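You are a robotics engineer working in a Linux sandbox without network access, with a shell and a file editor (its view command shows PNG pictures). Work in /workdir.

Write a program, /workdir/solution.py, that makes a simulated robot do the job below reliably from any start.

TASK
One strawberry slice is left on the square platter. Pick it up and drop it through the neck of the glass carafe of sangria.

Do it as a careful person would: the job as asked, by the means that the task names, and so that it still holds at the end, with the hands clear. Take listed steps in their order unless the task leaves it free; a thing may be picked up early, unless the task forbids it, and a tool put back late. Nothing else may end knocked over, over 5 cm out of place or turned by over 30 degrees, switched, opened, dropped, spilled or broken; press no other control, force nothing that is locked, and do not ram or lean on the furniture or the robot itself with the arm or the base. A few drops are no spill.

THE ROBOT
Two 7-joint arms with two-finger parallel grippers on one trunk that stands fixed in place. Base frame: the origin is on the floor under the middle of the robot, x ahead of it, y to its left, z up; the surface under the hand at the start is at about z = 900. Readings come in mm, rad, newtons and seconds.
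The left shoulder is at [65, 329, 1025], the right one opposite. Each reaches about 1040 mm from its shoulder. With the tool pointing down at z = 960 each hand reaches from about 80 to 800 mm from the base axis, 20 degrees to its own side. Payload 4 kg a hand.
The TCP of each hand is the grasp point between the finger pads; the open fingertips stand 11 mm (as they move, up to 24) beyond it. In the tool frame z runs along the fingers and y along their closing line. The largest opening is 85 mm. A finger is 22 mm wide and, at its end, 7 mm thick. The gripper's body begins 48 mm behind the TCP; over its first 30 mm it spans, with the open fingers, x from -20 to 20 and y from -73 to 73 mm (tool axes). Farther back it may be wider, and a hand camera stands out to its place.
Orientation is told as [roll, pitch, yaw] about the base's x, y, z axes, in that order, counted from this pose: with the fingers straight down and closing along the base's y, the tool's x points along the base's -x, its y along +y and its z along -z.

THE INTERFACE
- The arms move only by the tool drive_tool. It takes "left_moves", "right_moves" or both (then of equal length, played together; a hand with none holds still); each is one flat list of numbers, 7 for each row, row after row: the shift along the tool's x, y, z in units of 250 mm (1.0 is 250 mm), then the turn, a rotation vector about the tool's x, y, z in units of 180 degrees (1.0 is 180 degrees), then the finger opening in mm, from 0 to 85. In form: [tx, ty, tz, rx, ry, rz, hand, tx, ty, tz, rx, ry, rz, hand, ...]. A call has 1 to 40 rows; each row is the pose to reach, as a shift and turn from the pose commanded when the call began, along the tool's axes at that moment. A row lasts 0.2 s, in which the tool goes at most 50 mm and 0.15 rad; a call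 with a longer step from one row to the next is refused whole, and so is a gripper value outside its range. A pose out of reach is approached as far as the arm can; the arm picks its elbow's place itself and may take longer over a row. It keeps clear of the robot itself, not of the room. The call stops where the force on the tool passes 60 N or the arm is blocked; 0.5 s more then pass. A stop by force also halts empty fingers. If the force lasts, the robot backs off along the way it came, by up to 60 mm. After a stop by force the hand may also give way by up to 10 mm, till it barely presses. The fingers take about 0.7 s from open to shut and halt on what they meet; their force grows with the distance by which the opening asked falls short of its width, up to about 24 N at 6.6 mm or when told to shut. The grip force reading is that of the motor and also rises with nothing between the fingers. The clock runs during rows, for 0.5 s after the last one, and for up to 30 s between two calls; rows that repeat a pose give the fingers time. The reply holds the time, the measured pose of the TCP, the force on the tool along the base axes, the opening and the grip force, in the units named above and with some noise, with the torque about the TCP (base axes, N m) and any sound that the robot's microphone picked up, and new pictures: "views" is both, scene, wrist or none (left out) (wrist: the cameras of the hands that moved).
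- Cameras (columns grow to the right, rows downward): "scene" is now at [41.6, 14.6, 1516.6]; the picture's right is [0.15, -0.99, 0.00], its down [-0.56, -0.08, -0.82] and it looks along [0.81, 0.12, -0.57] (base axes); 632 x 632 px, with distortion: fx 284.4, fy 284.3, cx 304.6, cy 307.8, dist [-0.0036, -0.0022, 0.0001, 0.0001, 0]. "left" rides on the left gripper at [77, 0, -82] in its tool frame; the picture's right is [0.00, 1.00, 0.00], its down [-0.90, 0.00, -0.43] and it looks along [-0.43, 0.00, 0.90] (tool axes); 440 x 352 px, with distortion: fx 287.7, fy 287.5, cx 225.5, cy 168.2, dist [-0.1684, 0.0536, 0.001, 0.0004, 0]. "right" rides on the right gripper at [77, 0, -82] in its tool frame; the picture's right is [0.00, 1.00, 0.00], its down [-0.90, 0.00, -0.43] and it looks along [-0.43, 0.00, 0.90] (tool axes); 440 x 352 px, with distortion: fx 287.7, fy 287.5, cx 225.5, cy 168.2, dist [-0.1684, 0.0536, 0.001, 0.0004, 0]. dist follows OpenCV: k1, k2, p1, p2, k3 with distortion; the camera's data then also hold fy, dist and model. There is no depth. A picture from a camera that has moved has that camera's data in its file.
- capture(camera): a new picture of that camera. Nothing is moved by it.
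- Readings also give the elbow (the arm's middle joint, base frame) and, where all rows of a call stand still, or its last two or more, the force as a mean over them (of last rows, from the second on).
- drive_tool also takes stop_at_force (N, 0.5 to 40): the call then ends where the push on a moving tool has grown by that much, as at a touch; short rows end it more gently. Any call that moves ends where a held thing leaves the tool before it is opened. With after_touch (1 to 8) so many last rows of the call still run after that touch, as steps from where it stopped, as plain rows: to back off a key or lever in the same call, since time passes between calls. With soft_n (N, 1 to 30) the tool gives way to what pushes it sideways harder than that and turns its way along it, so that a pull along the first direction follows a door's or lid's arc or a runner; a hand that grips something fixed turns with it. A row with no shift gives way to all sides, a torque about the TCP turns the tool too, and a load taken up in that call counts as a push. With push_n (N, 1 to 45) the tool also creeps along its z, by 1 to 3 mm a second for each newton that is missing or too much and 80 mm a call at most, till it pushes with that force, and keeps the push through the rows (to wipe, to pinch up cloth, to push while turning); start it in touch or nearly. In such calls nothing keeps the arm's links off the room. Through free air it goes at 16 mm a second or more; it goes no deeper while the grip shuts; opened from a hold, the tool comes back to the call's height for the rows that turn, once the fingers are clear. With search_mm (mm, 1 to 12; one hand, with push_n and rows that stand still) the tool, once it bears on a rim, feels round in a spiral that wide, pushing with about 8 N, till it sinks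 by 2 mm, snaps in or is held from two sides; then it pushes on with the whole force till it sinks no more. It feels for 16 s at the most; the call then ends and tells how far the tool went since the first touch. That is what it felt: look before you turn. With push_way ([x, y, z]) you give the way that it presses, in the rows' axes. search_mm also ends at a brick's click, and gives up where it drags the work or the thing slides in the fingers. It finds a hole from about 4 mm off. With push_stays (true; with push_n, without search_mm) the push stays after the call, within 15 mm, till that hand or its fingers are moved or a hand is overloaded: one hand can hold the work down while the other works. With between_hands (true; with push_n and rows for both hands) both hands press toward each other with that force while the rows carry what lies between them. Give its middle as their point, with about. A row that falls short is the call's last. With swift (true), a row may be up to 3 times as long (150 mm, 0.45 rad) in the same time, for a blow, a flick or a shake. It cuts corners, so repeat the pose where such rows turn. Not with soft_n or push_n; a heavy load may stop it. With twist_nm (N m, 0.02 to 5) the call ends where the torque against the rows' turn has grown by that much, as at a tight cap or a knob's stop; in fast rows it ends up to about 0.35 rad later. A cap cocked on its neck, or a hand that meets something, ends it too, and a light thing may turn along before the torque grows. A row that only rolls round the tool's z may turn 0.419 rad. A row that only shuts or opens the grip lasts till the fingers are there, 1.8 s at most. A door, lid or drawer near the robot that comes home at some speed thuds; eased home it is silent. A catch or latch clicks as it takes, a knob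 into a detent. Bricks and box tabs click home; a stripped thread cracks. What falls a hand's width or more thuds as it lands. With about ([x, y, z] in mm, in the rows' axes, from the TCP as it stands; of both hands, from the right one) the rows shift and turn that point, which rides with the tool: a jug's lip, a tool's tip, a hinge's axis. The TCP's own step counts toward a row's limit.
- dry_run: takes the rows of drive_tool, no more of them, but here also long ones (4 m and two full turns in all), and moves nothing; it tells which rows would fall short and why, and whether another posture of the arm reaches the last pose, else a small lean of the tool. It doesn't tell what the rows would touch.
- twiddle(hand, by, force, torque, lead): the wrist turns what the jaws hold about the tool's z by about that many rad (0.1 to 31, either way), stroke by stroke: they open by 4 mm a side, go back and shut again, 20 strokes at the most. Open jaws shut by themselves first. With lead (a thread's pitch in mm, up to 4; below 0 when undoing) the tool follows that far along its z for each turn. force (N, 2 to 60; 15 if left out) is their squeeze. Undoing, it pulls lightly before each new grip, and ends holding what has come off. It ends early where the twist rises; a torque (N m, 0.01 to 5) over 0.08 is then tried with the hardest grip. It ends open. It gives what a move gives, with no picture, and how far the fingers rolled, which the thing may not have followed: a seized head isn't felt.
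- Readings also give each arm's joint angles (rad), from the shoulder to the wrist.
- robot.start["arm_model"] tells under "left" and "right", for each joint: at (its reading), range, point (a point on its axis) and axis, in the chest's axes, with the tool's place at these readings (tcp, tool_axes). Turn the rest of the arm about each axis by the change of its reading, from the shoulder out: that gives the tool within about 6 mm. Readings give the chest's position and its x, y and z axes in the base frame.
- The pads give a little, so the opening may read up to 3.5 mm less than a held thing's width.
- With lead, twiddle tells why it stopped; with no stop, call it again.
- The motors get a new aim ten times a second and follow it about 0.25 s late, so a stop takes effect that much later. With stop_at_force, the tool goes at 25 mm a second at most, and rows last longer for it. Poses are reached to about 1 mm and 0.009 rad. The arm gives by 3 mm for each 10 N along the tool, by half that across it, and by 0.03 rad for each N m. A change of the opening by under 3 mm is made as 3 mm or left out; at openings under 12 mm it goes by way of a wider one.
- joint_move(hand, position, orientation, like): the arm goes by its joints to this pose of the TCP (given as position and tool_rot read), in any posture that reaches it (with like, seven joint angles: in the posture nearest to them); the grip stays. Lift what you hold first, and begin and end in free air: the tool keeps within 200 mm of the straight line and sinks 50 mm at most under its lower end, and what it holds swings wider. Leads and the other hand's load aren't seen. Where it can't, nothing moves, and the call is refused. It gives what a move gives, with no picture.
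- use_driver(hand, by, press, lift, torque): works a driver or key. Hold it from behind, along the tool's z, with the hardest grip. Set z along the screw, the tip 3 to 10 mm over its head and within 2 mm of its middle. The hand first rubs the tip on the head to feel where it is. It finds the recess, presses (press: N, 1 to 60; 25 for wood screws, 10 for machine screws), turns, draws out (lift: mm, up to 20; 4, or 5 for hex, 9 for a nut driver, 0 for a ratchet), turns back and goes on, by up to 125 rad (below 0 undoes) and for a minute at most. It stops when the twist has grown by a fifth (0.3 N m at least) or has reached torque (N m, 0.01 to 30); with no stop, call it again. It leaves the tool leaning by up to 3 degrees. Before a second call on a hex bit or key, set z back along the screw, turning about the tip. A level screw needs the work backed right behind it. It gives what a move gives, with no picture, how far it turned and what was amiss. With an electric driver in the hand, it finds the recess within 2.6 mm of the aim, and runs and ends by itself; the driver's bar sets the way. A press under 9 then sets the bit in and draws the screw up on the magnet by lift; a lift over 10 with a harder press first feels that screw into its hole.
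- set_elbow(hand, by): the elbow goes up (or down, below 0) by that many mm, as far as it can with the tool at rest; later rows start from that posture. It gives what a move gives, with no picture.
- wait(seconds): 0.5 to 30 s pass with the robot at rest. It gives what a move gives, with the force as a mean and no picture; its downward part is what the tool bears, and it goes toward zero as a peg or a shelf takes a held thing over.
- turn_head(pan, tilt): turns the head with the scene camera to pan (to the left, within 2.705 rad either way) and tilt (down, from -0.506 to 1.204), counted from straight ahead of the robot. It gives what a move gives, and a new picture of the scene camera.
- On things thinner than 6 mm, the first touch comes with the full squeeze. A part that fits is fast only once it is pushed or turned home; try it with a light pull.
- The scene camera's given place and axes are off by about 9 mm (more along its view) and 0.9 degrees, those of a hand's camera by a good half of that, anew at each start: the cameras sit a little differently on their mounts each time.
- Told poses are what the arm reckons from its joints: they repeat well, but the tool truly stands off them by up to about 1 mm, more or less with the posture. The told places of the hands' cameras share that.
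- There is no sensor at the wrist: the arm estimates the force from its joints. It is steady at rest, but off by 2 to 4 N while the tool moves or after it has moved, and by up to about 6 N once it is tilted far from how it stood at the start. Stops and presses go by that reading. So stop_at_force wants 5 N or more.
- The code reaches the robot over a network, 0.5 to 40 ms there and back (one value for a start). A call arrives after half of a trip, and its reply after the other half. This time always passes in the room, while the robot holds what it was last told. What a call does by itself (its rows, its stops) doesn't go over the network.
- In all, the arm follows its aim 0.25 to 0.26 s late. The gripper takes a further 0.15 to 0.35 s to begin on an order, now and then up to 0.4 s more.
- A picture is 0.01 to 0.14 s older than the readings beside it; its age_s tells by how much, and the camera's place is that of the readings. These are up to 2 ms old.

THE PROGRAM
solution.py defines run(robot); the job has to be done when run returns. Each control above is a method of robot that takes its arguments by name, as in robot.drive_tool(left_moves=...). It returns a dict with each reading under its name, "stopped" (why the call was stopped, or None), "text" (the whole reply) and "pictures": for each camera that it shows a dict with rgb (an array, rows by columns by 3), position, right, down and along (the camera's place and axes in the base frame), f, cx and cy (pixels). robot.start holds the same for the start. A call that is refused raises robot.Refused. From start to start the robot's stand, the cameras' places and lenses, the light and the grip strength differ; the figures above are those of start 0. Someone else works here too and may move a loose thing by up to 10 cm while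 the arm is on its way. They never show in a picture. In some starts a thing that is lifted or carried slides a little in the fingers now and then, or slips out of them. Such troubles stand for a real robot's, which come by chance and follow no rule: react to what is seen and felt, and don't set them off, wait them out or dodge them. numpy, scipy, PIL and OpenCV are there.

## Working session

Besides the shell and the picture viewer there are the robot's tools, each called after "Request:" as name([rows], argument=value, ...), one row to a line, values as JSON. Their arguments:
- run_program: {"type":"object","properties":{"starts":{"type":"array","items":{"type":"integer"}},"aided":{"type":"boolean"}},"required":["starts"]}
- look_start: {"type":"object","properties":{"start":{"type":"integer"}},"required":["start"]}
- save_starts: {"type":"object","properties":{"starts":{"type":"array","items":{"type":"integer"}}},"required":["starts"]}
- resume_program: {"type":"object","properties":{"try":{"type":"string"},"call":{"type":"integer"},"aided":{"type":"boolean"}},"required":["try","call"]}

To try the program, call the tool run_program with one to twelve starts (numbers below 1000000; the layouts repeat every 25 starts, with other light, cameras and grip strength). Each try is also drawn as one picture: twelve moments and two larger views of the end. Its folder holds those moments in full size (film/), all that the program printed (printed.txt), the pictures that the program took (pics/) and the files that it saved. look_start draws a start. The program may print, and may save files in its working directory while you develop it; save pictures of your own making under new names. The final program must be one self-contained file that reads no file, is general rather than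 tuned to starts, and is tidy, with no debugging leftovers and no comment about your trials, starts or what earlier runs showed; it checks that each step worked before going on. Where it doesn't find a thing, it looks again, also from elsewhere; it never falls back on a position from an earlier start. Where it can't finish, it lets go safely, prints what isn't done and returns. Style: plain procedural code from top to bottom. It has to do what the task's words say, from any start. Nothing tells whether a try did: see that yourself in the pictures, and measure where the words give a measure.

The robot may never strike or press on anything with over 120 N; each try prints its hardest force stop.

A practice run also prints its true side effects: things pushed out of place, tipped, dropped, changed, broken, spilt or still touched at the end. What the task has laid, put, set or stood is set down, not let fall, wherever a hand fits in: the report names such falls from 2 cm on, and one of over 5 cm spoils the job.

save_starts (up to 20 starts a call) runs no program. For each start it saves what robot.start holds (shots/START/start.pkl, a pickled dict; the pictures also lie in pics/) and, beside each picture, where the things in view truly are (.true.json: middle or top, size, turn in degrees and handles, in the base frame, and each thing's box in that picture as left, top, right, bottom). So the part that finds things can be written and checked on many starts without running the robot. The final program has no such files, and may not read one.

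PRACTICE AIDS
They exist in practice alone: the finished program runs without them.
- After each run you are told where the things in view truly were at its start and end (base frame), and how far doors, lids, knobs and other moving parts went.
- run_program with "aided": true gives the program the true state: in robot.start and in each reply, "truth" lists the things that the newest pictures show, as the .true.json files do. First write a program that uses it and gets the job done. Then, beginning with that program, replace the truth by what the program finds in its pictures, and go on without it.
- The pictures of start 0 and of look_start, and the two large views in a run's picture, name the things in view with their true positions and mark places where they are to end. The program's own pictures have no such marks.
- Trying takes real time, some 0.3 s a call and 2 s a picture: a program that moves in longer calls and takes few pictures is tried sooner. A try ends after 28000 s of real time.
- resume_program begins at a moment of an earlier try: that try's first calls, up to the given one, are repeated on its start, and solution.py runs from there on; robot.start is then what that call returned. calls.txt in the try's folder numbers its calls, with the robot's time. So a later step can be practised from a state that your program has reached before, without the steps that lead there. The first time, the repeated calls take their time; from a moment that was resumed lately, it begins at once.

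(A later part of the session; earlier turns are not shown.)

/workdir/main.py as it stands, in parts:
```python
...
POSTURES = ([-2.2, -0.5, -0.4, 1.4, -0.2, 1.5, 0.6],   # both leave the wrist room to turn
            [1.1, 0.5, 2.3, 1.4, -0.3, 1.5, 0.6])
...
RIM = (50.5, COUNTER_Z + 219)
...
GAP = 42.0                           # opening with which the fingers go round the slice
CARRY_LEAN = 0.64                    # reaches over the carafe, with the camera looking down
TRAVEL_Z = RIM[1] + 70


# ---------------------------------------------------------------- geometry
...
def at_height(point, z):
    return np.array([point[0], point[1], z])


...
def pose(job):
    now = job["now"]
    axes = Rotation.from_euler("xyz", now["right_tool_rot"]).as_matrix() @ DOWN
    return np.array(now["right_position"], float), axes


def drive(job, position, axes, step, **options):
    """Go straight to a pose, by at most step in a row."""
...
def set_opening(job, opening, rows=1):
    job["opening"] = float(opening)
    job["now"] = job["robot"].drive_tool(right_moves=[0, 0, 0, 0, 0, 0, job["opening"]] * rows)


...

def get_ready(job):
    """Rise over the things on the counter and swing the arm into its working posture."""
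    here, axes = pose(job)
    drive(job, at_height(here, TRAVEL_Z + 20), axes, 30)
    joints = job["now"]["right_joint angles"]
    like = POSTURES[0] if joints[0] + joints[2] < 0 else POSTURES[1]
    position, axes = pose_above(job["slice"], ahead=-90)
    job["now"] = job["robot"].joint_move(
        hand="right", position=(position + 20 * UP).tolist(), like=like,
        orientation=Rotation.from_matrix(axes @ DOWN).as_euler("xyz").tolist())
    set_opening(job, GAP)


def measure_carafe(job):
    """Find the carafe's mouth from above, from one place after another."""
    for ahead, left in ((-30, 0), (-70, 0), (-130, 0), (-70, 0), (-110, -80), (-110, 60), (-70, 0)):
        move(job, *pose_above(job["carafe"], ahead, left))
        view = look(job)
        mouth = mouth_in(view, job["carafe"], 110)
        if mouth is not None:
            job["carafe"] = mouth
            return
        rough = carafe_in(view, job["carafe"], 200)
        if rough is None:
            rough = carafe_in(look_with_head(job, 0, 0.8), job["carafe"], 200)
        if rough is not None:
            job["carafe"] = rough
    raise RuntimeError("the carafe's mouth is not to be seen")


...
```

View /workdir/runs/015_start14/film.png

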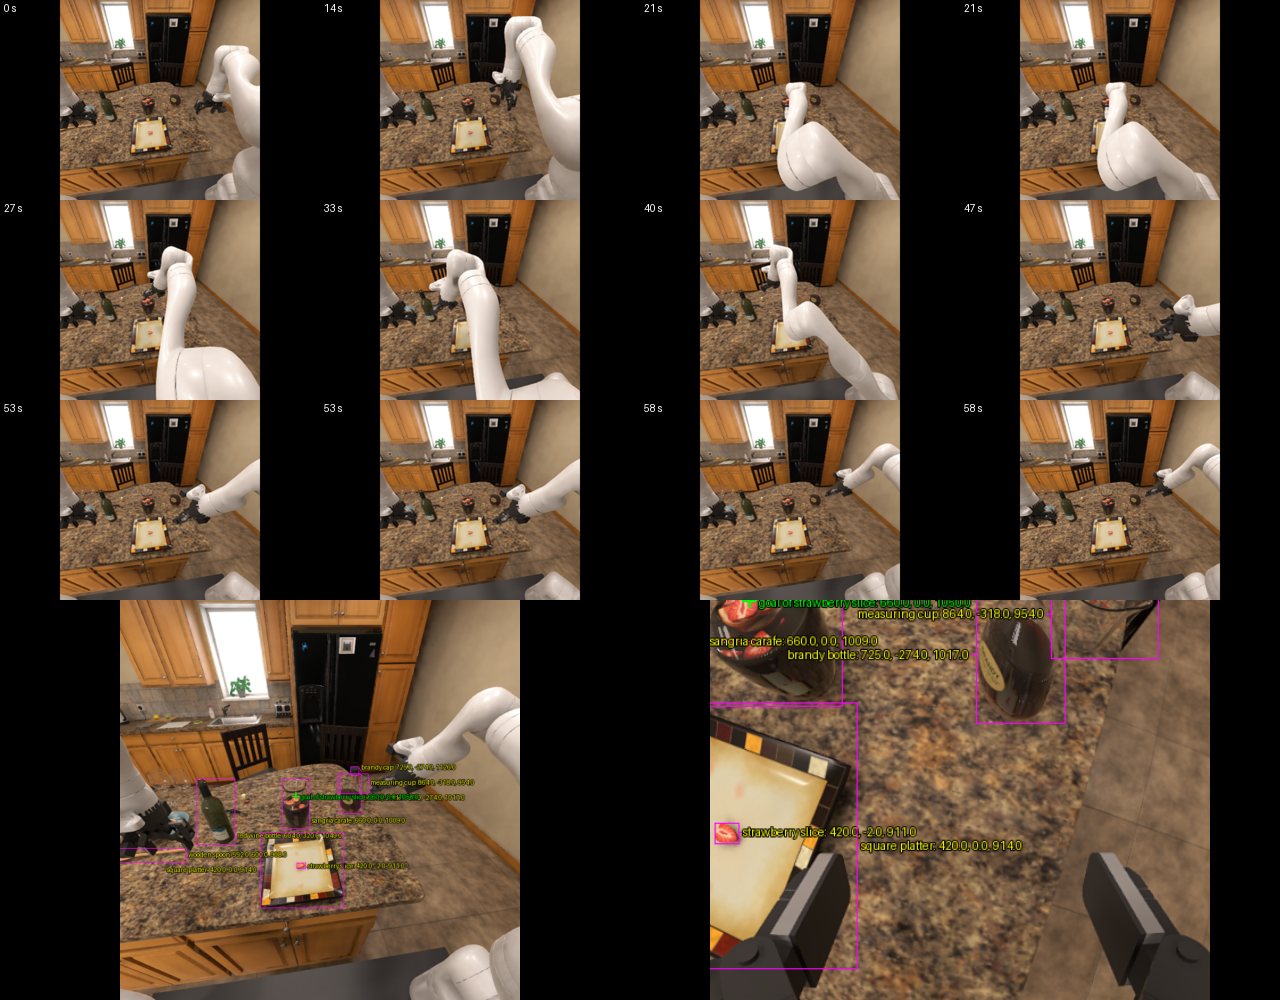

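```bash
cd /workdir && python3 - <<'EOF'
s=open('main.py').read()
old=s[s.index('def get_ready'):s.index('def measure_carafe')]
new='''def get_ready(job):
    """Rise over the things on the counter and swing the arm into its working posture."""
    here, axes = pose(job)
    drive(job, at_height(here, READY[2]), axes, 30)
    joints = job["now"]["right_joint angles"]
    like = POSTURES[0] if joints[0] + joints[2] < 0 else POSTURES[1]
    job["now"] = job["robot"].joint_move(hand="right", position=READY, orientation=[0, 0, -np.pi / 2], like=like)
    set_opening(job, GAP)


'''
s=s.replace(old,new)
s=s.replace('''TRAVEL_Z = RIM[1] + 70
''','''TRAVEL_Z = RIM[1] + 70
READY = [380.0, -200.0, TRAVEL_Z + 20]   # in free air in front of the shoulder
''')
open('main.py','w').write(s)
EOF
cat main.py trailer.py > solution.py
```

```text
(no output)
```

Request:
run_program(starts=[11,14], aided=true)

```text
start 11: the program ran to its end; ended at 84 s after 71 calls; force stops 0; side effects: none; picture: runs/016_start11/film.png
truly, at the start (base frame, mm): strawberry slice middle [420.0, -2.0, 911.0], turned -90.0 degrees; sangria carafe middle [660.0, 0.0, 1009.0], turned -90.0 degrees; red wine bottle middle [604.0, 320.0, 1049.0], turned -102.0 degrees; brandy cap middle [725.0, -274.0, 1126.0], turned -137.0 degrees; brandy bottle middle [725.0, -274.0, 1017.0], turned -137.0 degrees; wooden spoon middle [552.0, 600.0, 908.0], turned 92.0 degrees; square platter middle [420.0, 0.0, 914.0], turned -90.0 degrees
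truly, at the end (base frame, mm): strawberry slice middle [695.0, 19.0, 1026.0], turned -127.0 degrees; sangria carafe middle [660.0, 0.0, 1009.0], turned -90.0 degrees; strawberry slice middle [665.0, -7.0, 1036.0], turned 118.0 degrees; orange slice middle [659.0, 10.0, 1029.0], turned -52.0 degrees; red wine bottle middle [604.0, 320.0, 1049.0], turned -102.0 degrees; brandy cap middle [725.0, -274.0, 1126.0], turned -137.0 degrees; square platter middle [420.0, 0.0, 914.0], turned -90.0 degrees; brandy bottle middle [725.0, -274.0, 1017.0], turned -137.0 degrees; wooden spoon middle [552.0, 600.0, 908.0], turned 92.0 degrees
truly, parts that move: serving drawer slides from 0 (shut) to 400 (open) mm: 0 at the start, 0 to 0 on the way, 0 at the end
Done: the slice is in the carafe.

start 14: the program ran to its end; ended at 117 s after 93 calls; force stops 0; side effects: none; picture: runs/016_start14/film.png
truly, at the start (base frame, mm): strawberry slice middle [420.0, -2.0, 911.0], turned -90.0 degrees; sangria carafe middle [660.0, 0.0, 1009.0], turned -90.0 degrees; red wine bottle middle [604.0, 320.0, 1049.0], turned -102.0 degrees; brandy cap middle [725.0, -274.0, 1126.0], turned -137.0 degrees; brandy bottle middle [725.0, -274.0, 1017.0], turned -137.0 degrees; wooden spoon middle [552.0, 600.0, 908.0], turned 92.0 degrees; square platter middle [420.0, 0.0, 914.0], turned -90.0 degrees
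truly, at the end (base frame, mm): strawberry slice middle [692.0, 25.0, 1024.0], turned 179.0 degrees; sangria carafe middle [660.0, 0.0, 1009.0], turned -90.0 degrees; strawberry slice middle [665.0, -7.0, 1036.0], turned 118.0 degrees; orange slice middle [659.0, 10.0, 1029.0], turned -52.0 degrees; red wine bottle middle [604.0, 320.0, 1049.0], turned -102.0 degrees; brandy cap middle [725.0, -274.0, 1126.0], turned -137.0 degrees; square platter middle [420.0, 0.0, 914.0], turned -90.0 degrees; brandy bottle middle [725.0, -274.0, 1017.0], turned -137.0 degrees; wooden spoon middle [552.0, 600.0, 908.0], turned 92.0 degrees; serving drawer middle [476.0, 65.0, 761.0], slid to 0.0 (shut 0.0, open 400.0)
truly, parts that move: serving drawer slides from 0 (shut) to 400 (open) mm: 0 at the start, 0 to 0 on the way, 0 at the end
Done: the slice is in the carafe.
```

```bash
cd /workdir && cut -c1-230 runs/016_start11/trace.txt; grep -E 'feels|between|mouth|offset' runs/016_start14/trace.txt | cut -c1-160
```

```text
   1.2 look_with_head(0 0.80) -> . 
   1.2 slices_in([500.0, 0.0, 914.0] 420 1.50) -> [{top=[448.1, -0.6, 914.0] width=23.10 pale=0.27 heading=1.52 ground=1.84},{top=[762.9, -313.3, 914.0] width=18.20 pale=0.09 heading=2.29 ground=0.30}] 
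   1.2 carafe_in([500.0, 0.0, 914.0] 450) -> [680.0, 5.0, 0.0] 
   1.2 survey() -> None 
   2.8 drive([373.5, -336.1, 1209.0] M 30) -> None [373.3, -336.0, 1209.2] q[1.88, -0.43, 1.23, 1.35, 0.44, 1.92, 2.62] 
   8.0 get_ready() -> None 
  10.3 drive([369.4, -68.1, 1189.0] M 30) -> None [370.1, -68.4, 1189.6] q[2.17, 0.64, 2.44, 1.81, -0.93, 1.44, 0.94] 
  11.0 look() -> . [('straw', [420.0, -2.0, 911.0], 0), ('sangr', [660.0, 0.0, 1009.0], 0)]
  11.0 slices_in([448.1, -0.6, 914.0] 360 1.00) -> [{top=[423.4, -7.3, 914.0] width=19.31 pale=0.14 heading=1.20 ground=2.60},{top=[781.7, 29.8, 914.0] width=21.22 pale=0.12 heading=1.26 ground=0.00},{top=[798.2, 0.8, 914.0] width
  11.0 loose_slice() -> {top=[423.4, -7.3, 914.0] width=19.31 pale=0.14 heading=1.20 ground=2.60} 
  11.0 search() -> {top=[423.4, -7.3, 914.0] width=19.31 pale=0.14 heading=1.20 ground=2.60} 
  11.9 plan_grasp() -> [1.20,0] 
  13.0 drive([413.2, -16.5, 1189.0] M 30) -> None [413.6, -16.5, 1188.2] q[2.0, 0.6, 2.17, 1.68, -0.98, 1.38, 0.85] 
  15.1 drive([423.4, -7.3, 1002.0] M 30) -> None [422.9, -6.4, 1002.1] q[1.44, 0.8, 1.45, 1.44, -0.8, 1.58, 1.16] 
  15.8 look() -> . [('straw', [420.0, -2.0, 911.0], 0), ('sangr', [660.0, 0.0, 1009.0], 0)]
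  15.8 camera_offset() -> [-1.1, -3.0, 8.7] 
  16.9 look() -> . [('straw', [420.0, -2.0, 911.0], 0), ('sangr', [660.0, 0.0, 1009.0], 0)]
  16.9 slices_in([423.4, -7.3, 914.0] 55 0.50) -> [{top=[420.4, 1.0, 914.0] width=23.18 pale=0.35 heading=1.53 ground=1.10}] 
  16.9 plan_grasp() -> [1.53,0] 
  18.0 drive([420.4, 1.0, 967.0] M 30) -> None [421.3, 1.2, 967.1] q[1.44, 0.81, 1.36, 1.49, -0.78, 1.48, 1.45] 
  18.8 look() -> . [('straw', [420.0, -2.0, 911.0], 0), ('sangr', [660.0, 0.0, 1009.0], 0)]
  18.8 camera_offset() -> [-1.1, -3.0, 8.3] 
  20.1 look() -> . [('straw', [420.0, -2.0, 911.0], 0), ('sangr', [660.0, 0.0, 1009.0], 0)]
  20.1 slices_in([420.4, 1.0, 914.0] 55 0.50) -> [{top=[419.3, 2.1, 914.0] width=22.71 pale=0.39 heading=1.54 ground=0.91}] 
  20.1 plan_grasp() -> [1.54,0] 
  20.8 drive([419.3, 2.1, 957.0] M 30) -> None [420.0, 1.9, 956.9] q[1.44, 0.81, 1.35, 1.52, -0.79, 1.44, 1.48] 
  22.3 drive([419.3, 2.1, 940.0] M 4) -> None [419.4, 1.9, 940.0] q[1.44, 0.82, 1.32, 1.55, -0.81, 1.4, 1.49] 
  24.8 drive([419.3, 2.1, 910.0] M 2) -> None [418.9, 1.5, 929.4] q[1.44, 0.84, 1.32, 1.57, -0.83, 1.39, 1.51] stopped in row 10 (right hand): the force on the tool changed by as much as was asked
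  24.8 touch_down([419.3, 2.1, 932.0] M) -> 906.36 
  25.5 drive([418.9, 1.5, 931.7] M 30) -> None [418.7, 1.6, 931.3] q[1.44, 0.84, 1.33, 1.56, -0.82, 1.4, 1.49] 
  26.2 look() -> . [('straw', [420.0, -2.0, 911.0], 0), ('sangr', [660.0, 0.0, 1009.0], 0)]
  26.2 slices_in([419.3, 2.1, 913.4] 55 0.50) -> [{top=[419.4, 2.4, 913.4] width=23.11 pale=0.42 heading=1.55 ground=0.54}] 
  31.6 feels_slice() -> False w 23.80 23.7
  36.9 feels_slice() -> False w 23.60 23.7
  42.3 feels_slice() -> False w 23.40 23.7
  47.7 feels_slice() -> False w 23.20 23.7
  53.0 feels_slice() -> False w 23.00 23.7
  63.6 feels_slice() -> True w 22.80 22.9
  63.6 close_gently(23.20) -> True 
  65.1 drive([418.8, 1.7, 976.5] M 10) -> None [418.3, 2.6, 976.5] q[1.45, 0.79, 1.36, 1.48, -0.77, 1.49, 1.44] 
  65.8 look() -> . [('straw', [419.0, -2.0, 956.0], 0), ('sangr', [660.0, 0.0, 1009.0], 0)]
  65.8 between_pads([0.0, 0.0, 21.5]) -> M red 0.76
  65.8 holds_slice() -> True 
  66.5 drive([418.8, 1.8, 1001.5] M 30) -> None [419.4, 1.6, 1002.2] q[1.44, 0.76, 1.37, 1.42, -0.74, 1.54, 1.42] 
  69.0 drive([409.3, -7.0, 1189.0] M 30) -> None [409.7, -6.3, 1189.1] q[2.05, 0.56, 2.14, 1.67, -0.94, 1.33, 0.82] 
  69.0 pick() -> True 
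  69.7 look() -> . [('straw', [416.0, 0.0, 1171.0], 37), ('sangr', [660.0, 0.0, 1009.0], 0)]
  69.7 between_pads([0.0, 0.0, 21.5]) -> M red 0.78 corr 0.94
  69.7 holds_slice() -> True 
  69.7 carafe_in([680.0, 5.0, 0.0] 160) -> [650.0, -5.0, 0.0] 
  71.8 drive([611.7, -26.2, 1189.0] M 30) -> None [612.1, -26.5, 1188.3] q[1.26, 0.66, 1.61, 1.24, -1.06, 1.34, 0.62] 
  72.5 look() -> . [('straw', [619.0, -21.0, 1170.0], 37), ('sangr', [660.0, 0.0, 1009.0], 0), ('straw', [657.0, 1.0, 1043.0], 3), ('straw', [665.0, -7.0, 1036.0], 1), ('straw', [662.0, 34.0, 1021.0], 175)]
  72.5 mouth_in([650.0, -5.0, 0.0] 110) -> [660.0, -0.5, 0.0] 
  74.0 drive([648.8, -6.7, 1168.2] M 30) -> None [649.6, -6.6, 1169.0] q[1.16, 0.74, 1.54, 1.15, -1.13, 1.32, 0.6] 
  74.7 look() -> . [('straw', [657.0, -2.0, 1150.0], 37), ('sangr', [660.0, 0.0, 1009.0], 0), ('straw', [657.0, 1.0, 1043.0], 3), ('straw', [623.0, -23.0, 1023.0], 2), ('straw', [662.0, 34.0, 1021.0], 175)]
  74.7 mouth_in([660.0, -0.5, 0.0] 30) -> [662.0, 1.0, 0.0] 
  76.8 drive([650.8, -5.2, 1133.2] M 5) -> None [650.6, -4.9, 1132.8] q[1.19, 0.76, 1.51, 1.26, -1.16, 1.24, 0.65] 
  77.6 look() -> . [('straw', [658.0, -1.0, 1114.0], 37), ('sangr', [660.0, 0.0, 1009.0], 0), ('straw', [657.0, 1.0, 1043.0], 3), ('straw', [623.0, -23.0, 1023.0], 2), ('straw', [662.0, 34.0, 1021.0], 175)]
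  77.6 mouth_in([662.0, 1.0, 0.0] 30) -> [660.0, -0.5, 0.0] 
  78.3 look() -> . [('straw', [658.0, -1.0, 1114.0], 37), ('sangr', [660.0, 0.0, 1009.0], 0), ('straw', [657.0, 1.0, 1043.0], 3), ('straw', [623.0, -23.0, 1023.0], 2), ('straw', [662.0, 34.0, 1021.0], 175)]
  78.3 between_pads([0.0, 0.0, 21.5]) -> M red 0.83 corr 0.74
  81.2 look() -> . [('straw', [695.0, 19.0, 1026.0], 15), ('sangr', [660.0, 0.0, 1009.0], 0), ('straw', [665.0, -7.0, 1036.0], 1), ('straw', [631.0, -5.0, 1025.0], 42)]
  81.2 between_pads([0.0, 0.0, 21.5]) -> M red 0.59 corr -0.08
  82.1 drive([650.8, -5.4, 1189.0] M 30) -> None [650.4, -4.9, 1188.5] q[1.13, 0.73, 1.54, 1.08, -1.13, 1.37, 0.55] 
  82.1 drop() -> True 
  83.6 drive([525.4, -74.8, 1189.0] M 30) -> None [525.2, -75.1, 1188.9] q[1.64, 0.55, 1.9, 1.55, -0.95, 1.27, 0.74] 
  84.3 look() -> . [('straw', [695.0, 19.0, 1026.0], 15), ('sangr', [660.0, 0.0, 1009.0], 0), ('straw', [665.0, -7.0, 1036.0], 1)]
  84.3 slices_in([419.4, 2.4, 914.0] 360 1.00) -> [{top=[659.4, -22.7, 914.0] width=11.75 pale=0.08 heading=2.48 ground=0.44},{top=[711.8, -1.6, 914.0] width=12.51 pale=0.19 heading=2.27 ground=0.54}] 
  84.3 loose_slice() -> None 
  28.4 camera_offset() -> [-1.5, 0.4, 6.4] 
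  31.1 camera_offset() -> [-1.5, 0.4, 6.8] 
  43.5 feels_slice() -> False w 24.25 24.0
  48.8 feels_slice() -> False w 24.05 24.0
  54.1 feels_slice() -> False w 23.85 24.0
  59.4 feels_slice() -> False w 23.65 24.0
  64.8 feels_slice() -> False w 23.45 23.1
  70.2 feels_slice() -> False w 23.25 23.1
  75.3 feels_slice() -> False w 23.05 23.1
  80.4 feels_slice() -> False w 22.85 23.1
  85.7 feels_slice() -> False w 22.65 23.1
  96.1 feels_slice() -> True w 22.45 22.4
  98.3 between_pads([0.0, 0.0, 21.5]) -> M red 0.79
 102.2 between_pads([0.0, 0.0, 21.5]) -> M red 0.83 corr 0.85
 105.0 mouth_in([660.0, 0.0, 0.0] 110) -> [661.5, 1.0, 0.0] 
 107.2 mouth_in([661.5, 1.0, 0.0] 30) -> [662.0, 1.0, 0.0] 
 109.8 mouth_in([662.0, 1.0, 0.0] 30) -> [661.0, 1.0, 0.0] 
 110.6 between_pads([0.0, 0.0, 21.5]) -> M red 0.88 corr 0.73
 113.4 between_pads([0.0, 0.0, 21.5]) -> M red 0.52 corr -0.09
```

View /workdir/runs/016_start11/film.png

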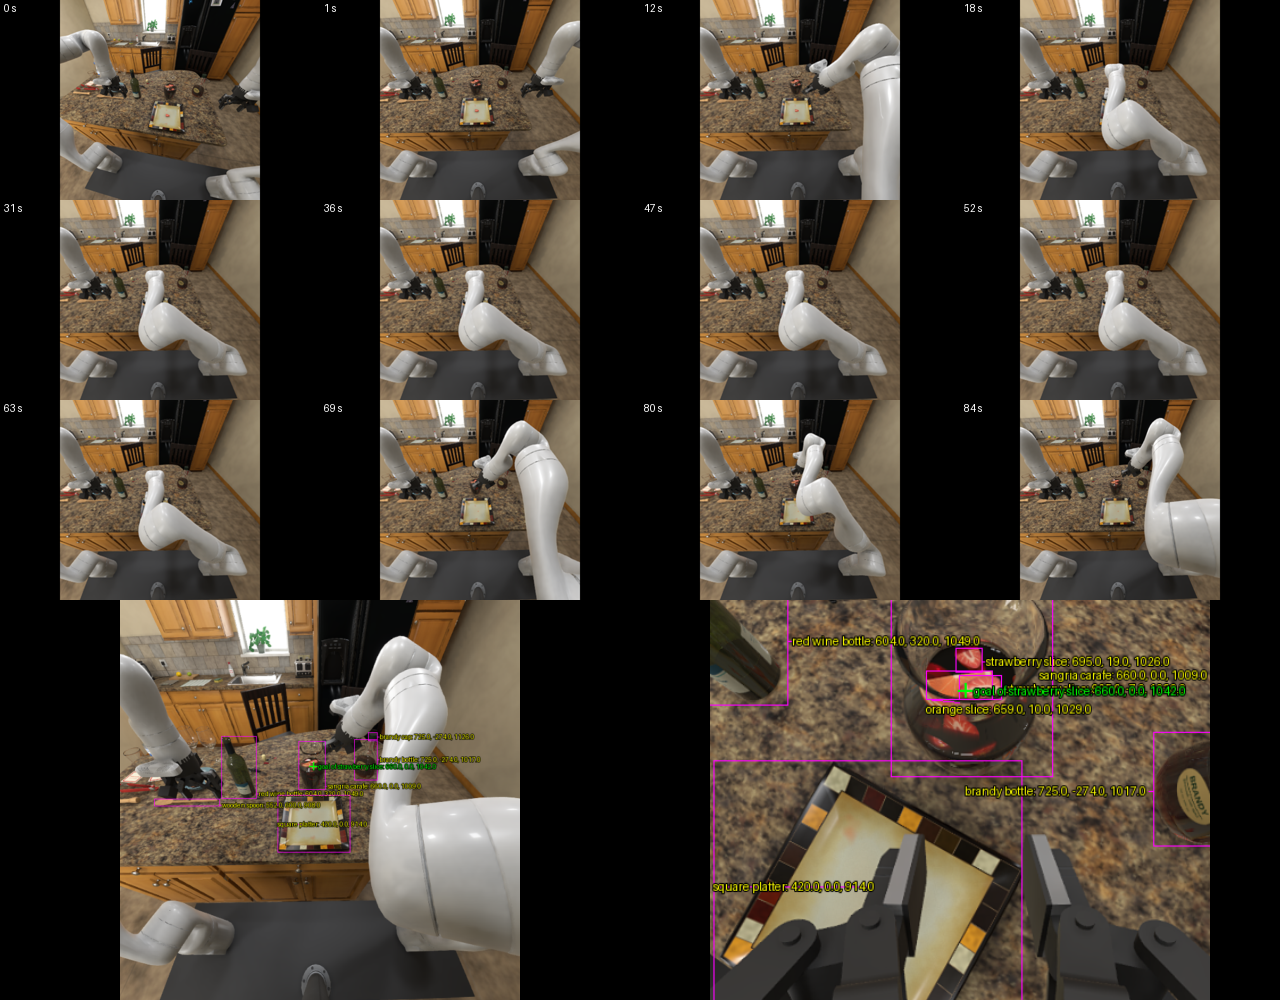

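Request:
run_program(starts=[5,8,15,16,17,18,19,20,21,22,23,24], aided=true)

```text
start 5: the program ran to its end; ended at 95 s after 80 calls; force stops 0; side effects: none; picture: runs/017_start5/film.png
truly, at the start (base frame, mm): strawberry slice middle [420.0, -2.0, 911.0], turned -90.0 degrees; sangria carafe middle [660.0, 0.0, 1009.0], turned -90.0 degrees; red wine bottle middle [604.0, 320.0, 1049.0], turned -102.0 degrees; brandy cap middle [725.0, -274.0, 1126.0], turned -137.0 degrees; brandy bottle middle [725.0, -274.0, 1017.0], turned -137.0 degrees; wooden spoon middle [552.0, 600.0, 908.0], turned 92.0 degrees; square platter middle [420.0, 0.0, 914.0], turned -90.0 degrees
truly, at the end (base frame, mm): strawberry slice middle [688.0, 30.0, 1023.0], turned 173.0 degrees; sangria carafe middle [660.0, 0.0, 1009.0], turned -90.0 degrees; strawberry slice middle [665.0, -7.0, 1036.0], turned 118.0 degrees; orange slice middle [659.0, 10.0, 1029.0], turned -52.0 degrees; red wine bottle middle [604.0, 320.0, 1049.0], turned -102.0 degrees; brandy cap middle [725.0, -274.0, 1126.0], turned -137.0 degrees; square platter middle [420.0, 0.0, 914.0], turned -90.0 degrees; brandy bottle middle [725.0, -274.0, 1017.0], turned -137.0 degrees; wooden spoon middle [552.0, 600.0, 908.0], turned 92.0 degrees
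truly, parts that move: serving drawer slides from 0 (shut) to 400 (open) mm: 0 at the start, 0 to 0 on the way, 0 at the end
Done: the slice is in the carafe.

start 8: the program ran to its end; ended at 68 s after 56 calls; force stops 0; side effects: none; picture: runs/017_start8/film.png
truly, at the start (base frame, mm): strawberry slice middle [420.0, -2.0, 911.0], turned -90.0 degrees; sangria carafe middle [660.0, 0.0, 1009.0], turned -90.0 degrees; red wine bottle middle [604.0, 320.0, 1049.0], turned -102.0 degrees; brandy cap middle [725.0, -274.0, 1126.0], turned -137.0 degrees; brandy bottle middle [725.0, -274.0, 1017.0], turned -137.0 degrees; wooden spoon middle [552.0, 600.0, 908.0], turned 92.0 degrees; square platter middle [420.0, 0.0, 914.0], turned -90.0 degrees
truly, at the end (base frame, mm): strawberry slice middle [689.0, 30.0, 1023.0], turned 157.0 degrees; sangria carafe middle [660.0, 0.0, 1009.0], turned -90.0 degrees; strawberry slice middle [665.0, -7.0, 1036.0], turned 118.0 degrees; orange slice middle [659.0, 10.0, 1029.0], turned -52.0 degrees; red wine bottle middle [604.0, 320.0, 1049.0], turned -102.0 degrees; brandy cap middle [725.0, -274.0, 1126.0], turned -137.0 degrees; square platter middle [420.0, 0.0, 914.0], turned -90.0 degrees; brandy bottle middle [725.0, -274.0, 1017.0], turned -137.0 degrees; wooden spoon middle [552.0, 600.0, 908.0], turned 92.0 degrees
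truly, parts that move: serving drawer slides from 0 (shut) to 400 (open) mm: 0 at the start, 0 to 0 on the way, 0 at the end
Done: the slice is in the carafe.

start 15: the program ran to its end; ended at 99 s after 86 calls; force stops 0; side effects: none; picture: runs/017_start15/film.png
truly, at the start (base frame, mm): strawberry slice middle [420.0, 48.0, 911.0], turned -90.0 degrees; sangria carafe middle [660.0, 50.0, 1009.0], turned -90.0 degrees; red wine bottle middle [604.0, 370.0, 1049.0], turned -102.0 degrees; square platter middle [420.0, 50.0, 914.0], turned -90.0 degrees; brandy cap middle [725.0, -224.0, 1126.0], turned -137.0 degrees; brandy bottle middle [725.0, -224.0, 1017.0], turned -137.0 degrees; wooden spoon middle [552.0, 650.0, 908.0], turned 92.0 degrees; serving drawer middle [476.0, 115.0, 761.0], slid to 0.0 (shut 0.0, open 400.0)
truly, at the end (base frame, mm): strawberry slice middle [661.0, 54.0, 1050.0], turned -146.0 degrees; sangria carafe middle [660.0, 50.0, 1009.0], turned -90.0 degrees; strawberry slice middle [656.0, 50.0, 1043.0], turned 27.0 degrees; strawberry slice middle [665.0, 43.0, 1036.0], turned 117.0 degrees; orange slice middle [658.0, 60.0, 1029.0], turned -52.0 degrees; strawberry slice middle [662.0, 85.0, 1021.0], turned -87.0 degrees; red wine bottle middle [604.0, 370.0, 1049.0], turned -102.0 degrees; brandy cap middle [725.0, -224.0, 1126.0], turned -137.0 degrees; square platter middle [420.0, 50.0, 914.0], turned -90.0 degrees; brandy bottle middle [725.0, -224.0, 1017.0], turned -137.0 degrees; wooden spoon middle [552.0, 650.0, 908.0], turned 92.0 degrees; serving drawer middle [476.0, 115.0, 761.0], slid to 0.0 (shut 0.0, open 400.0)
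truly, parts that move: serving drawer slides from 0 (shut) to 400 (open) mm: 0 at the start, 0 to 0 on the way, 0 at the end
Done: the slice is in the carafe.

start 16: the program ran to its end; ended at 112 s after 86 calls; force stops 0; side effects: none; picture: runs/017_start16/film.png
truly, at the start (base frame, mm): strawberry slice middle [420.0, -52.0, 911.0], turned -90.0 degrees; sangria carafe middle [660.0, -50.0, 1009.0], turned -90.0 degrees; red wine bottle middle [604.0, 270.0, 1049.0], turned -102.0 degrees; brandy cap middle [725.0, -324.0, 1126.0], turned -137.0 degrees; square platter middle [420.0, -50.0, 914.0], turned -90.0 degrees; wooden spoon middle [552.0, 550.0, 908.0], turned 92.0 degrees; brandy bottle middle [725.0, -324.0, 1017.0], turned -137.0 degrees; apple wedge middle [700.0, 510.0, 911.0], turned 0.0 degrees; orange slice middle [664.0, 567.0, 909.0], turned 75.0 degrees; garnish dish middle [700.0, 550.0, 916.0], turned -90.0 degrees
truly, at the end (base frame, mm): strawberry slice middle [669.0, -42.0, 1050.0], turned -157.0 degrees; sangria carafe middle [660.0, -50.0, 1009.0], turned -90.0 degrees; strawberry slice middle [656.0, -47.0, 1043.0], turned 27.0 degrees; strawberry slice middle [665.0, -57.0, 1036.0], turned 117.0 degrees; orange slice middle [658.0, -40.0, 1029.0], turned -52.0 degrees; strawberry slice middle [662.0, -15.0, 1021.0], turned -87.0 degrees; red wine bottle middle [604.0, 270.0, 1049.0], turned -102.0 degrees; brandy cap middle [725.0, -324.0, 1126.0], turned -137.0 degrees; square platter middle [420.0, -50.0, 914.0], turned -90.0 degrees; brandy bottle middle [725.0, -324.0, 1017.0], turned -137.0 degrees; wooden spoon middle [552.0, 550.0, 908.0], turned 92.0 degrees; apple wedge middle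 [700.0, 510.0, 911.0], turned 0.0 degrees; orange slice middle [664.0, 567.0, 909.0], turned 75.0 degrees; garnish dish middle [700.0, 550.0, 916.0], turned -90.0 degrees; serving drawer middle [476.0, 15.0, 761.0], slid to 0.0 (shut 0.0, open 400.0)
truly, parts that move: serving drawer slides from 0 (shut) to 400 (open) mm: 0 at the start, 0 to 0 on the way, 0 at the end
Done: the slice is in the carafe.

start 17: the program ran to its end; ended at 98 s after 81 calls; force stops 0; side effects: none; picture: runs/017_start17/film.png
truly, at the start (base frame, mm): strawberry slice middle [420.0, -2.0, 911.0], turned -90.0 degrees; sangria carafe middle [660.0, 0.0, 1009.0], turned -90.0 degrees; red wine bottle middle [604.0, 320.0, 1049.0], turned -102.0 degrees; brandy cap middle [725.0, -274.0, 1126.0], turned -137.0 degrees; brandy bottle middle [725.0, -274.0, 1017.0], turned -137.0 degrees; wooden spoon middle [552.0, 600.0, 908.0], turned 92.0 degrees; square platter middle [420.0, 0.0, 914.0], turned -90.0 degrees
truly, at the end (base frame, mm): strawberry slice middle [688.0, 37.0, 1022.0], turned 137.0 degrees; sangria carafe middle [660.0, 0.0, 1009.0], turned -90.0 degrees; strawberry slice middle [665.0, -7.0, 1036.0], turned 117.0 degrees; orange slice middle [658.0, 10.0, 1029.0], turned -52.0 degrees; red wine bottle middle [604.0, 320.0, 1049.0], turned -102.0 degrees; brandy cap middle [725.0, -274.0, 1126.0], turned -137.0 degrees; square platter middle [420.0, 0.0, 914.0], turned -90.0 degrees; brandy bottle middle [725.0, -274.0, 1017.0], turned -137.0 degrees; wooden spoon middle [552.0, 600.0, 908.0], turned 92.0 degrees
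truly, parts that move: serving drawer slides from 0 (shut) to 400 (open) mm: 0 at the start, 0 to 0 on the way, 0 at the end
Done: the slice is in the carafe.

start 18: the program ran to its end; ended at 100 s after 86 calls; force stops 0; side effects: none; picture: runs/017_start18/film.png
truly, at the start (base frame, mm): strawberry slice middle [420.0, -52.0, 911.0], turned -90.0 degrees; sangria carafe middle [660.0, -50.0, 1009.0], turned -90.0 degrees; red wine bottle middle [604.0, 270.0, 1049.0], turned -102.0 degrees; brandy cap middle [725.0, -324.0, 1126.0], turned -137.0 degrees; square platter middle [420.0, -50.0, 914.0], turned -90.0 degrees; wooden spoon middle [552.0, 550.0, 908.0], turned 92.0 degrees; brandy bottle middle [725.0, -324.0, 1017.0], turned -137.0 degrees; apple wedge middle [700.0, 510.0, 911.0], turned 0.0 degrees; orange slice middle [664.0, 567.0, 909.0], turned 75.0 degrees; garnish dish middle [700.0, 550.0, 916.0], turned -90.0 degrees
truly, at the end (base frame, mm): strawberry slice middle [662.0, -47.0, 1050.0], turned -152.0 degrees; sangria carafe middle [660.0, -50.0, 1009.0], turned -90.0 degrees; strawberry slice middle [656.0, -49.0, 1043.0], turned 28.0 degrees; strawberry slice middle [665.0, -57.0, 1036.0], turned 117.0 degrees; orange slice middle [659.0, -40.0, 1029.0], turned -52.0 degrees; strawberry slice middle [662.0, -15.0, 1021.0], turned -87.0 degrees; red wine bottle middle [604.0, 270.0, 1049.0], turned -102.0 degrees; brandy cap middle [725.0, -324.0, 1126.0], turned -137.0 degrees; square platter middle [420.0, -50.0, 914.0], turned -90.0 degrees; brandy bottle middle [725.0, -324.0, 1017.0], turned -137.0 degrees; wooden spoon middle [552.0, 550.0, 908.0], turned 92.0 degrees; apple wedge middle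 [700.0, 510.0, 911.0], turned 0.0 degrees; orange slice middle [664.0, 567.0, 909.0], turned 75.0 degrees; garnish dish middle [700.0, 550.0, 916.0], turned -90.0 degrees; serving drawer middle [476.0, 15.0, 761.0], slid to 0.0 (shut 0.0, open 400.0)
truly, parts that move: serving drawer slides from 0 (shut) to 400 (open) mm: 0 at the start, 0 to 0 on the way, 0 at the end
Done: the slice is in the carafe.

start 19: the program ran to its end; ended at 102 s after 86 calls; force stops 0; side effects: none; picture: runs/017_start19/film.png
truly, at the start (base frame, mm): strawberry slice middle [420.0, -2.0, 911.0], turned -90.0 degrees; sangria carafe middle [660.0, 0.0, 1009.0], turned -90.0 degrees; red wine bottle middle [604.0, 320.0, 1049.0], turned -102.0 degrees; brandy cap middle [725.0, -274.0, 1126.0], turned -137.0 degrees; brandy bottle middle [725.0, -274.0, 1017.0], turned -137.0 degrees; wooden spoon middle [552.0, 600.0, 908.0], turned 92.0 degrees; square platter middle [420.0, 0.0, 914.0], turned -90.0 degrees
truly, at the end (base frame, mm): strawberry slice middle [694.0, 22.0, 1025.0], turned -172.0 degrees; sangria carafe middle [660.0, 0.0, 1009.0], turned -90.0 degrees; strawberry slice middle [665.0, -7.0, 1036.0], turned 118.0 degrees; orange slice middle [658.0, 10.0, 1029.0], turned -52.0 degrees; red wine bottle middle [604.0, 320.0, 1049.0], turned -102.0 degrees; brandy cap middle [725.0, -274.0, 1126.0], turned -137.0 degrees; square platter middle [420.0, 0.0, 914.0], turned -90.0 degrees; brandy bottle middle [725.0, -274.0, 1017.0], turned -137.0 degrees; wooden spoon middle [552.0, 600.0, 908.0], turned 92.0 degrees
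truly, parts that move: serving drawer slides from 0 (shut) to 400 (open) mm: 0 at the start, 0 to 0 on the way, 0 at the end
Done: the slice is in the carafe.

start 20: the program ran to its end; ended at 98 s after 75 calls; force stops 0; side effects: none; picture: runs/017_start20/film.png
truly, at the start (base frame, mm): strawberry slice middle [420.0, -52.0, 911.0], turned -90.0 degrees; sangria carafe middle [660.0, -50.0, 1009.0], turned -90.0 degrees; red wine bottle middle [604.0, 270.0, 1049.0], turned -102.0 degrees; brandy cap middle [725.0, -324.0, 1126.0], turned -137.0 degrees; square platter middle [420.0, -50.0, 914.0], turned -90.0 degrees; wooden spoon middle [552.0, 550.0, 908.0], turned 92.0 degrees; brandy bottle middle [725.0, -324.0, 1017.0], turned -137.0 degrees; apple wedge middle [700.0, 510.0, 911.0], turned 0.0 degrees; orange slice middle [664.0, 567.0, 909.0], turned 75.0 degrees; garnish dish middle [700.0, 550.0, 916.0], turned -90.0 degrees
truly, at the end (base frame, mm): strawberry slice middle [666.0, -43.0, 1050.0], turned -159.0 degrees; sangria carafe middle [660.0, -50.0, 1009.0], turned -90.0 degrees; strawberry slice middle [656.0, -47.0, 1043.0], turned 26.0 degrees; strawberry slice middle [665.0, -57.0, 1036.0], turned 117.0 degrees; orange slice middle [658.0, -40.0, 1029.0], turned -52.0 degrees; red wine bottle middle [604.0, 270.0, 1049.0], turned -102.0 degrees; brandy cap middle [725.0, -324.0, 1126.0], turned -137.0 degrees; square platter middle [420.0, -50.0, 914.0], turned -90.0 degrees; brandy bottle middle [725.0, -324.0, 1017.0], turned -137.0 degrees; wooden spoon middle [552.0, 550.0, 908.0], turned 92.0 degrees; apple wedge middle [700.0, 510.0, 911.0], turned 0.0 degrees; orange slice middle [664.0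, 567.0, 909.0], turned 75.0 degrees; garnish dish middle [700.0, 550.0, 916.0], turned -90.0 degrees; serving drawer middle [476.0, 15.0, 761.0], slid to 0.0 (shut 0.0, open 400.0)
truly, parts that move: serving drawer slides from 0 (shut) to 400 (open) mm: 0 at the start, 0 to 0 on the way, 0 at the end
Done: the slice is in the carafe.

start 21: the program ran to its end; ended at 84 s after 71 calls; force stops 0; side effects: none; picture: runs/017_start21/film.png
truly, at the start (base frame, mm): strawberry slice middle [420.0, -2.0, 911.0], turned -90.0 degrees; sangria carafe middle [660.0, 0.0, 1009.0], turned -90.0 degrees; red wine bottle middle [604.0, 320.0, 1049.0], turned -102.0 degrees; brandy cap middle [725.0, -274.0, 1126.0], turned -137.0 degrees; brandy bottle middle [725.0, -274.0, 1017.0], turned -137.0 degrees; wooden spoon middle [552.0, 600.0, 908.0], turned 92.0 degrees; square platter middle [420.0, 0.0, 914.0], turned -90.0 degrees
truly, at the end (base frame, mm): strawberry slice middle [668.0, -1.0, 1051.0], turned -146.0 degrees; sangria carafe middle [660.0, 0.0, 1009.0], turned -90.0 degrees; strawberry slice middle [656.0, 0.0, 1043.0], turned 29.0 degrees; strawberry slice middle [665.0, -7.0, 1036.0], turned 118.0 degrees; orange slice middle [659.0, 10.0, 1029.0], turned -52.0 degrees; strawberry slice middle [662.0, 35.0, 1021.0], turned -87.0 degrees; red wine bottle middle [604.0, 320.0, 1049.0], turned -102.0 degrees; brandy cap middle [725.0, -274.0, 1126.0], turned -137.0 degrees; square platter middle [420.0, 0.0, 914.0], turned -90.0 degrees; brandy bottle middle [725.0, -274.0, 1017.0], turned -137.0 degrees; wooden spoon middle [552.0, 600.0, 908.0], turned 92.0 degrees
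truly, parts that move: serving drawer slides from 0 (shut) to 400 (open) mm: 0 at the start, 0 to 0 on the way, 0 at the end
Done: the slice is in the carafe.

start 22: the program ran to its end; ended at 78 s after 66 calls; force stops 0; side effects: none; picture: runs/017_start22/film.png
truly, at the start (base frame, mm): strawberry slice middle [420.0, -52.0, 911.0], turned -90.0 degrees; sangria carafe middle [660.0, -50.0, 1009.0], turned -90.0 degrees; red wine bottle middle [604.0, 270.0, 1049.0], turned -102.0 degrees; brandy cap middle [725.0, -324.0, 1126.0], turned -137.0 degrees; square platter middle [420.0, -50.0, 914.0], turned -90.0 degrees; wooden spoon middle [552.0, 550.0, 908.0], turned 92.0 degrees; brandy bottle middle [725.0, -324.0, 1017.0], turned -137.0 degrees; apple wedge middle [700.0, 510.0, 911.0], turned 0.0 degrees; orange slice middle [664.0, 567.0, 909.0], turned 75.0 degrees; garnish dish middle [700.0, 550.0, 916.0], turned -90.0 degrees
truly, at the end (base frame, mm): strawberry slice middle [663.0, -47.0, 1050.0], turned -152.0 degrees; sangria carafe middle [660.0, -50.0, 1009.0], turned -90.0 degrees; strawberry slice middle [656.0, -49.0, 1043.0], turned 28.0 degrees; strawberry slice middle [665.0, -57.0, 1036.0], turned 117.0 degrees; orange slice middle [658.0, -40.0, 1028.0], turned -52.0 degrees; red wine bottle middle [604.0, 270.0, 1049.0], turned -102.0 degrees; brandy cap middle [725.0, -324.0, 1126.0], turned -137.0 degrees; square platter middle [420.0, -50.0, 914.0], turned -90.0 degrees; brandy bottle middle [725.0, -324.0, 1017.0], turned -137.0 degrees; wooden spoon middle [552.0, 550.0, 908.0], turned 92.0 degrees; apple wedge middle [700.0, 510.0, 911.0], turned 0.0 degrees; orange slice middle [664.0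, 567.0, 909.0], turned 75.0 degrees; serving drawer middle [476.0, 15.0, 761.0], slid to 0.0 (shut 0.0, open 400.0); garnish dish middle [700.0, 550.0, 916.0], turned -90.0 degrees
truly, parts that move: serving drawer slides from 0 (shut) to 400 (open) mm: 0 at the start, 0 to 0 on the way, 0 at the end
Done: the slice is in the carafe.

start 23: the program ran to its end; ended at 73 s after 61 calls; force stops 0; side effects: none; picture: runs/017_start23/film.png
truly, at the start (base frame, mm): strawberry slice middle [420.0, -2.0, 911.0], turned -90.0 degrees; sangria carafe middle [660.0, 0.0, 1009.0], turned -90.0 degrees; red wine bottle middle [604.0, 320.0, 1049.0], turned -102.0 degrees; brandy cap middle [725.0, -274.0, 1126.0], turned -137.0 degrees; brandy bottle middle [725.0, -274.0, 1017.0], turned -137.0 degrees; wooden spoon middle [552.0, 600.0, 908.0], turned 92.0 degrees; square platter middle [420.0, 0.0, 914.0], turned -90.0 degrees
truly, at the end (base frame, mm): strawberry slice middle [688.0, 30.0, 1023.0], turned -171.0 degrees; sangria carafe middle [660.0, 0.0, 1009.0], turned -90.0 degrees; strawberry slice middle [665.0, -6.0, 1036.0], turned 119.0 degrees; orange slice middle [658.0, 10.0, 1029.0], turned -52.0 degrees; red wine bottle middle [604.0, 320.0, 1049.0], turned -102.0 degrees; brandy cap middle [725.0, -274.0, 1126.0], turned -137.0 degrees; square platter middle [420.0, 0.0, 914.0], turned -90.0 degrees; brandy bottle middle [725.0, -274.0, 1017.0], turned -137.0 degrees; wooden spoon middle [552.0, 600.0, 908.0], turned 92.0 degrees
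truly, parts that move: serving drawer slides from 0 (shut) to 400 (open) mm: 0 at the start, 0 to 0 on the way, 0 at the end
Done: the slice is in the carafe.

start 24: the program ran to its end; ended at 93 s after 81 calls; force stops 0; side effects: none; picture: runs/017_start24/film.png
truly, at the start (base frame, mm): strawberry slice middle [420.0, -2.0, 911.0], turned -90.0 degrees; sangria carafe middle [660.0, 0.0, 1009.0], turned -90.0 degrees; red wine bottle middle [604.0, 320.0, 1049.0], turned -102.0 degrees; brandy cap middle [725.0, -274.0, 1126.0], turned -137.0 degrees; brandy bottle middle [725.0, -274.0, 1017.0], turned -137.0 degrees; wooden spoon middle [552.0, 600.0, 908.0], turned 92.0 degrees; square platter middle [420.0, 0.0, 914.0], turned -90.0 degrees
truly, at the end (base frame, mm): strawberry slice middle [685.0, 31.0, 1024.0], turned -124.0 degrees; sangria carafe middle [660.0, 0.0, 1009.0], turned -90.0 degrees; strawberry slice middle [665.0, -6.0, 1036.0], turned 118.0 degrees; orange slice middle [659.0, 10.0, 1029.0], turned -52.0 degrees; red wine bottle middle [604.0, 320.0, 1049.0], turned -102.0 degrees; brandy cap middle [725.0, -274.0, 1126.0], turned -137.0 degrees; square platter middle [420.0, 0.0, 914.0], turned -90.0 degrees; brandy bottle middle [725.0, -274.0, 1017.0], turned -137.0 degrees; wooden spoon middle [552.0, 600.0, 908.0], turned 92.0 degrees
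truly, parts that move: serving drawer slides from 0 (shut) to 400 (open) mm: 0 at the start, 0 to 0 on the way, 0 at the end
Done: the slice is in the carafe.
```

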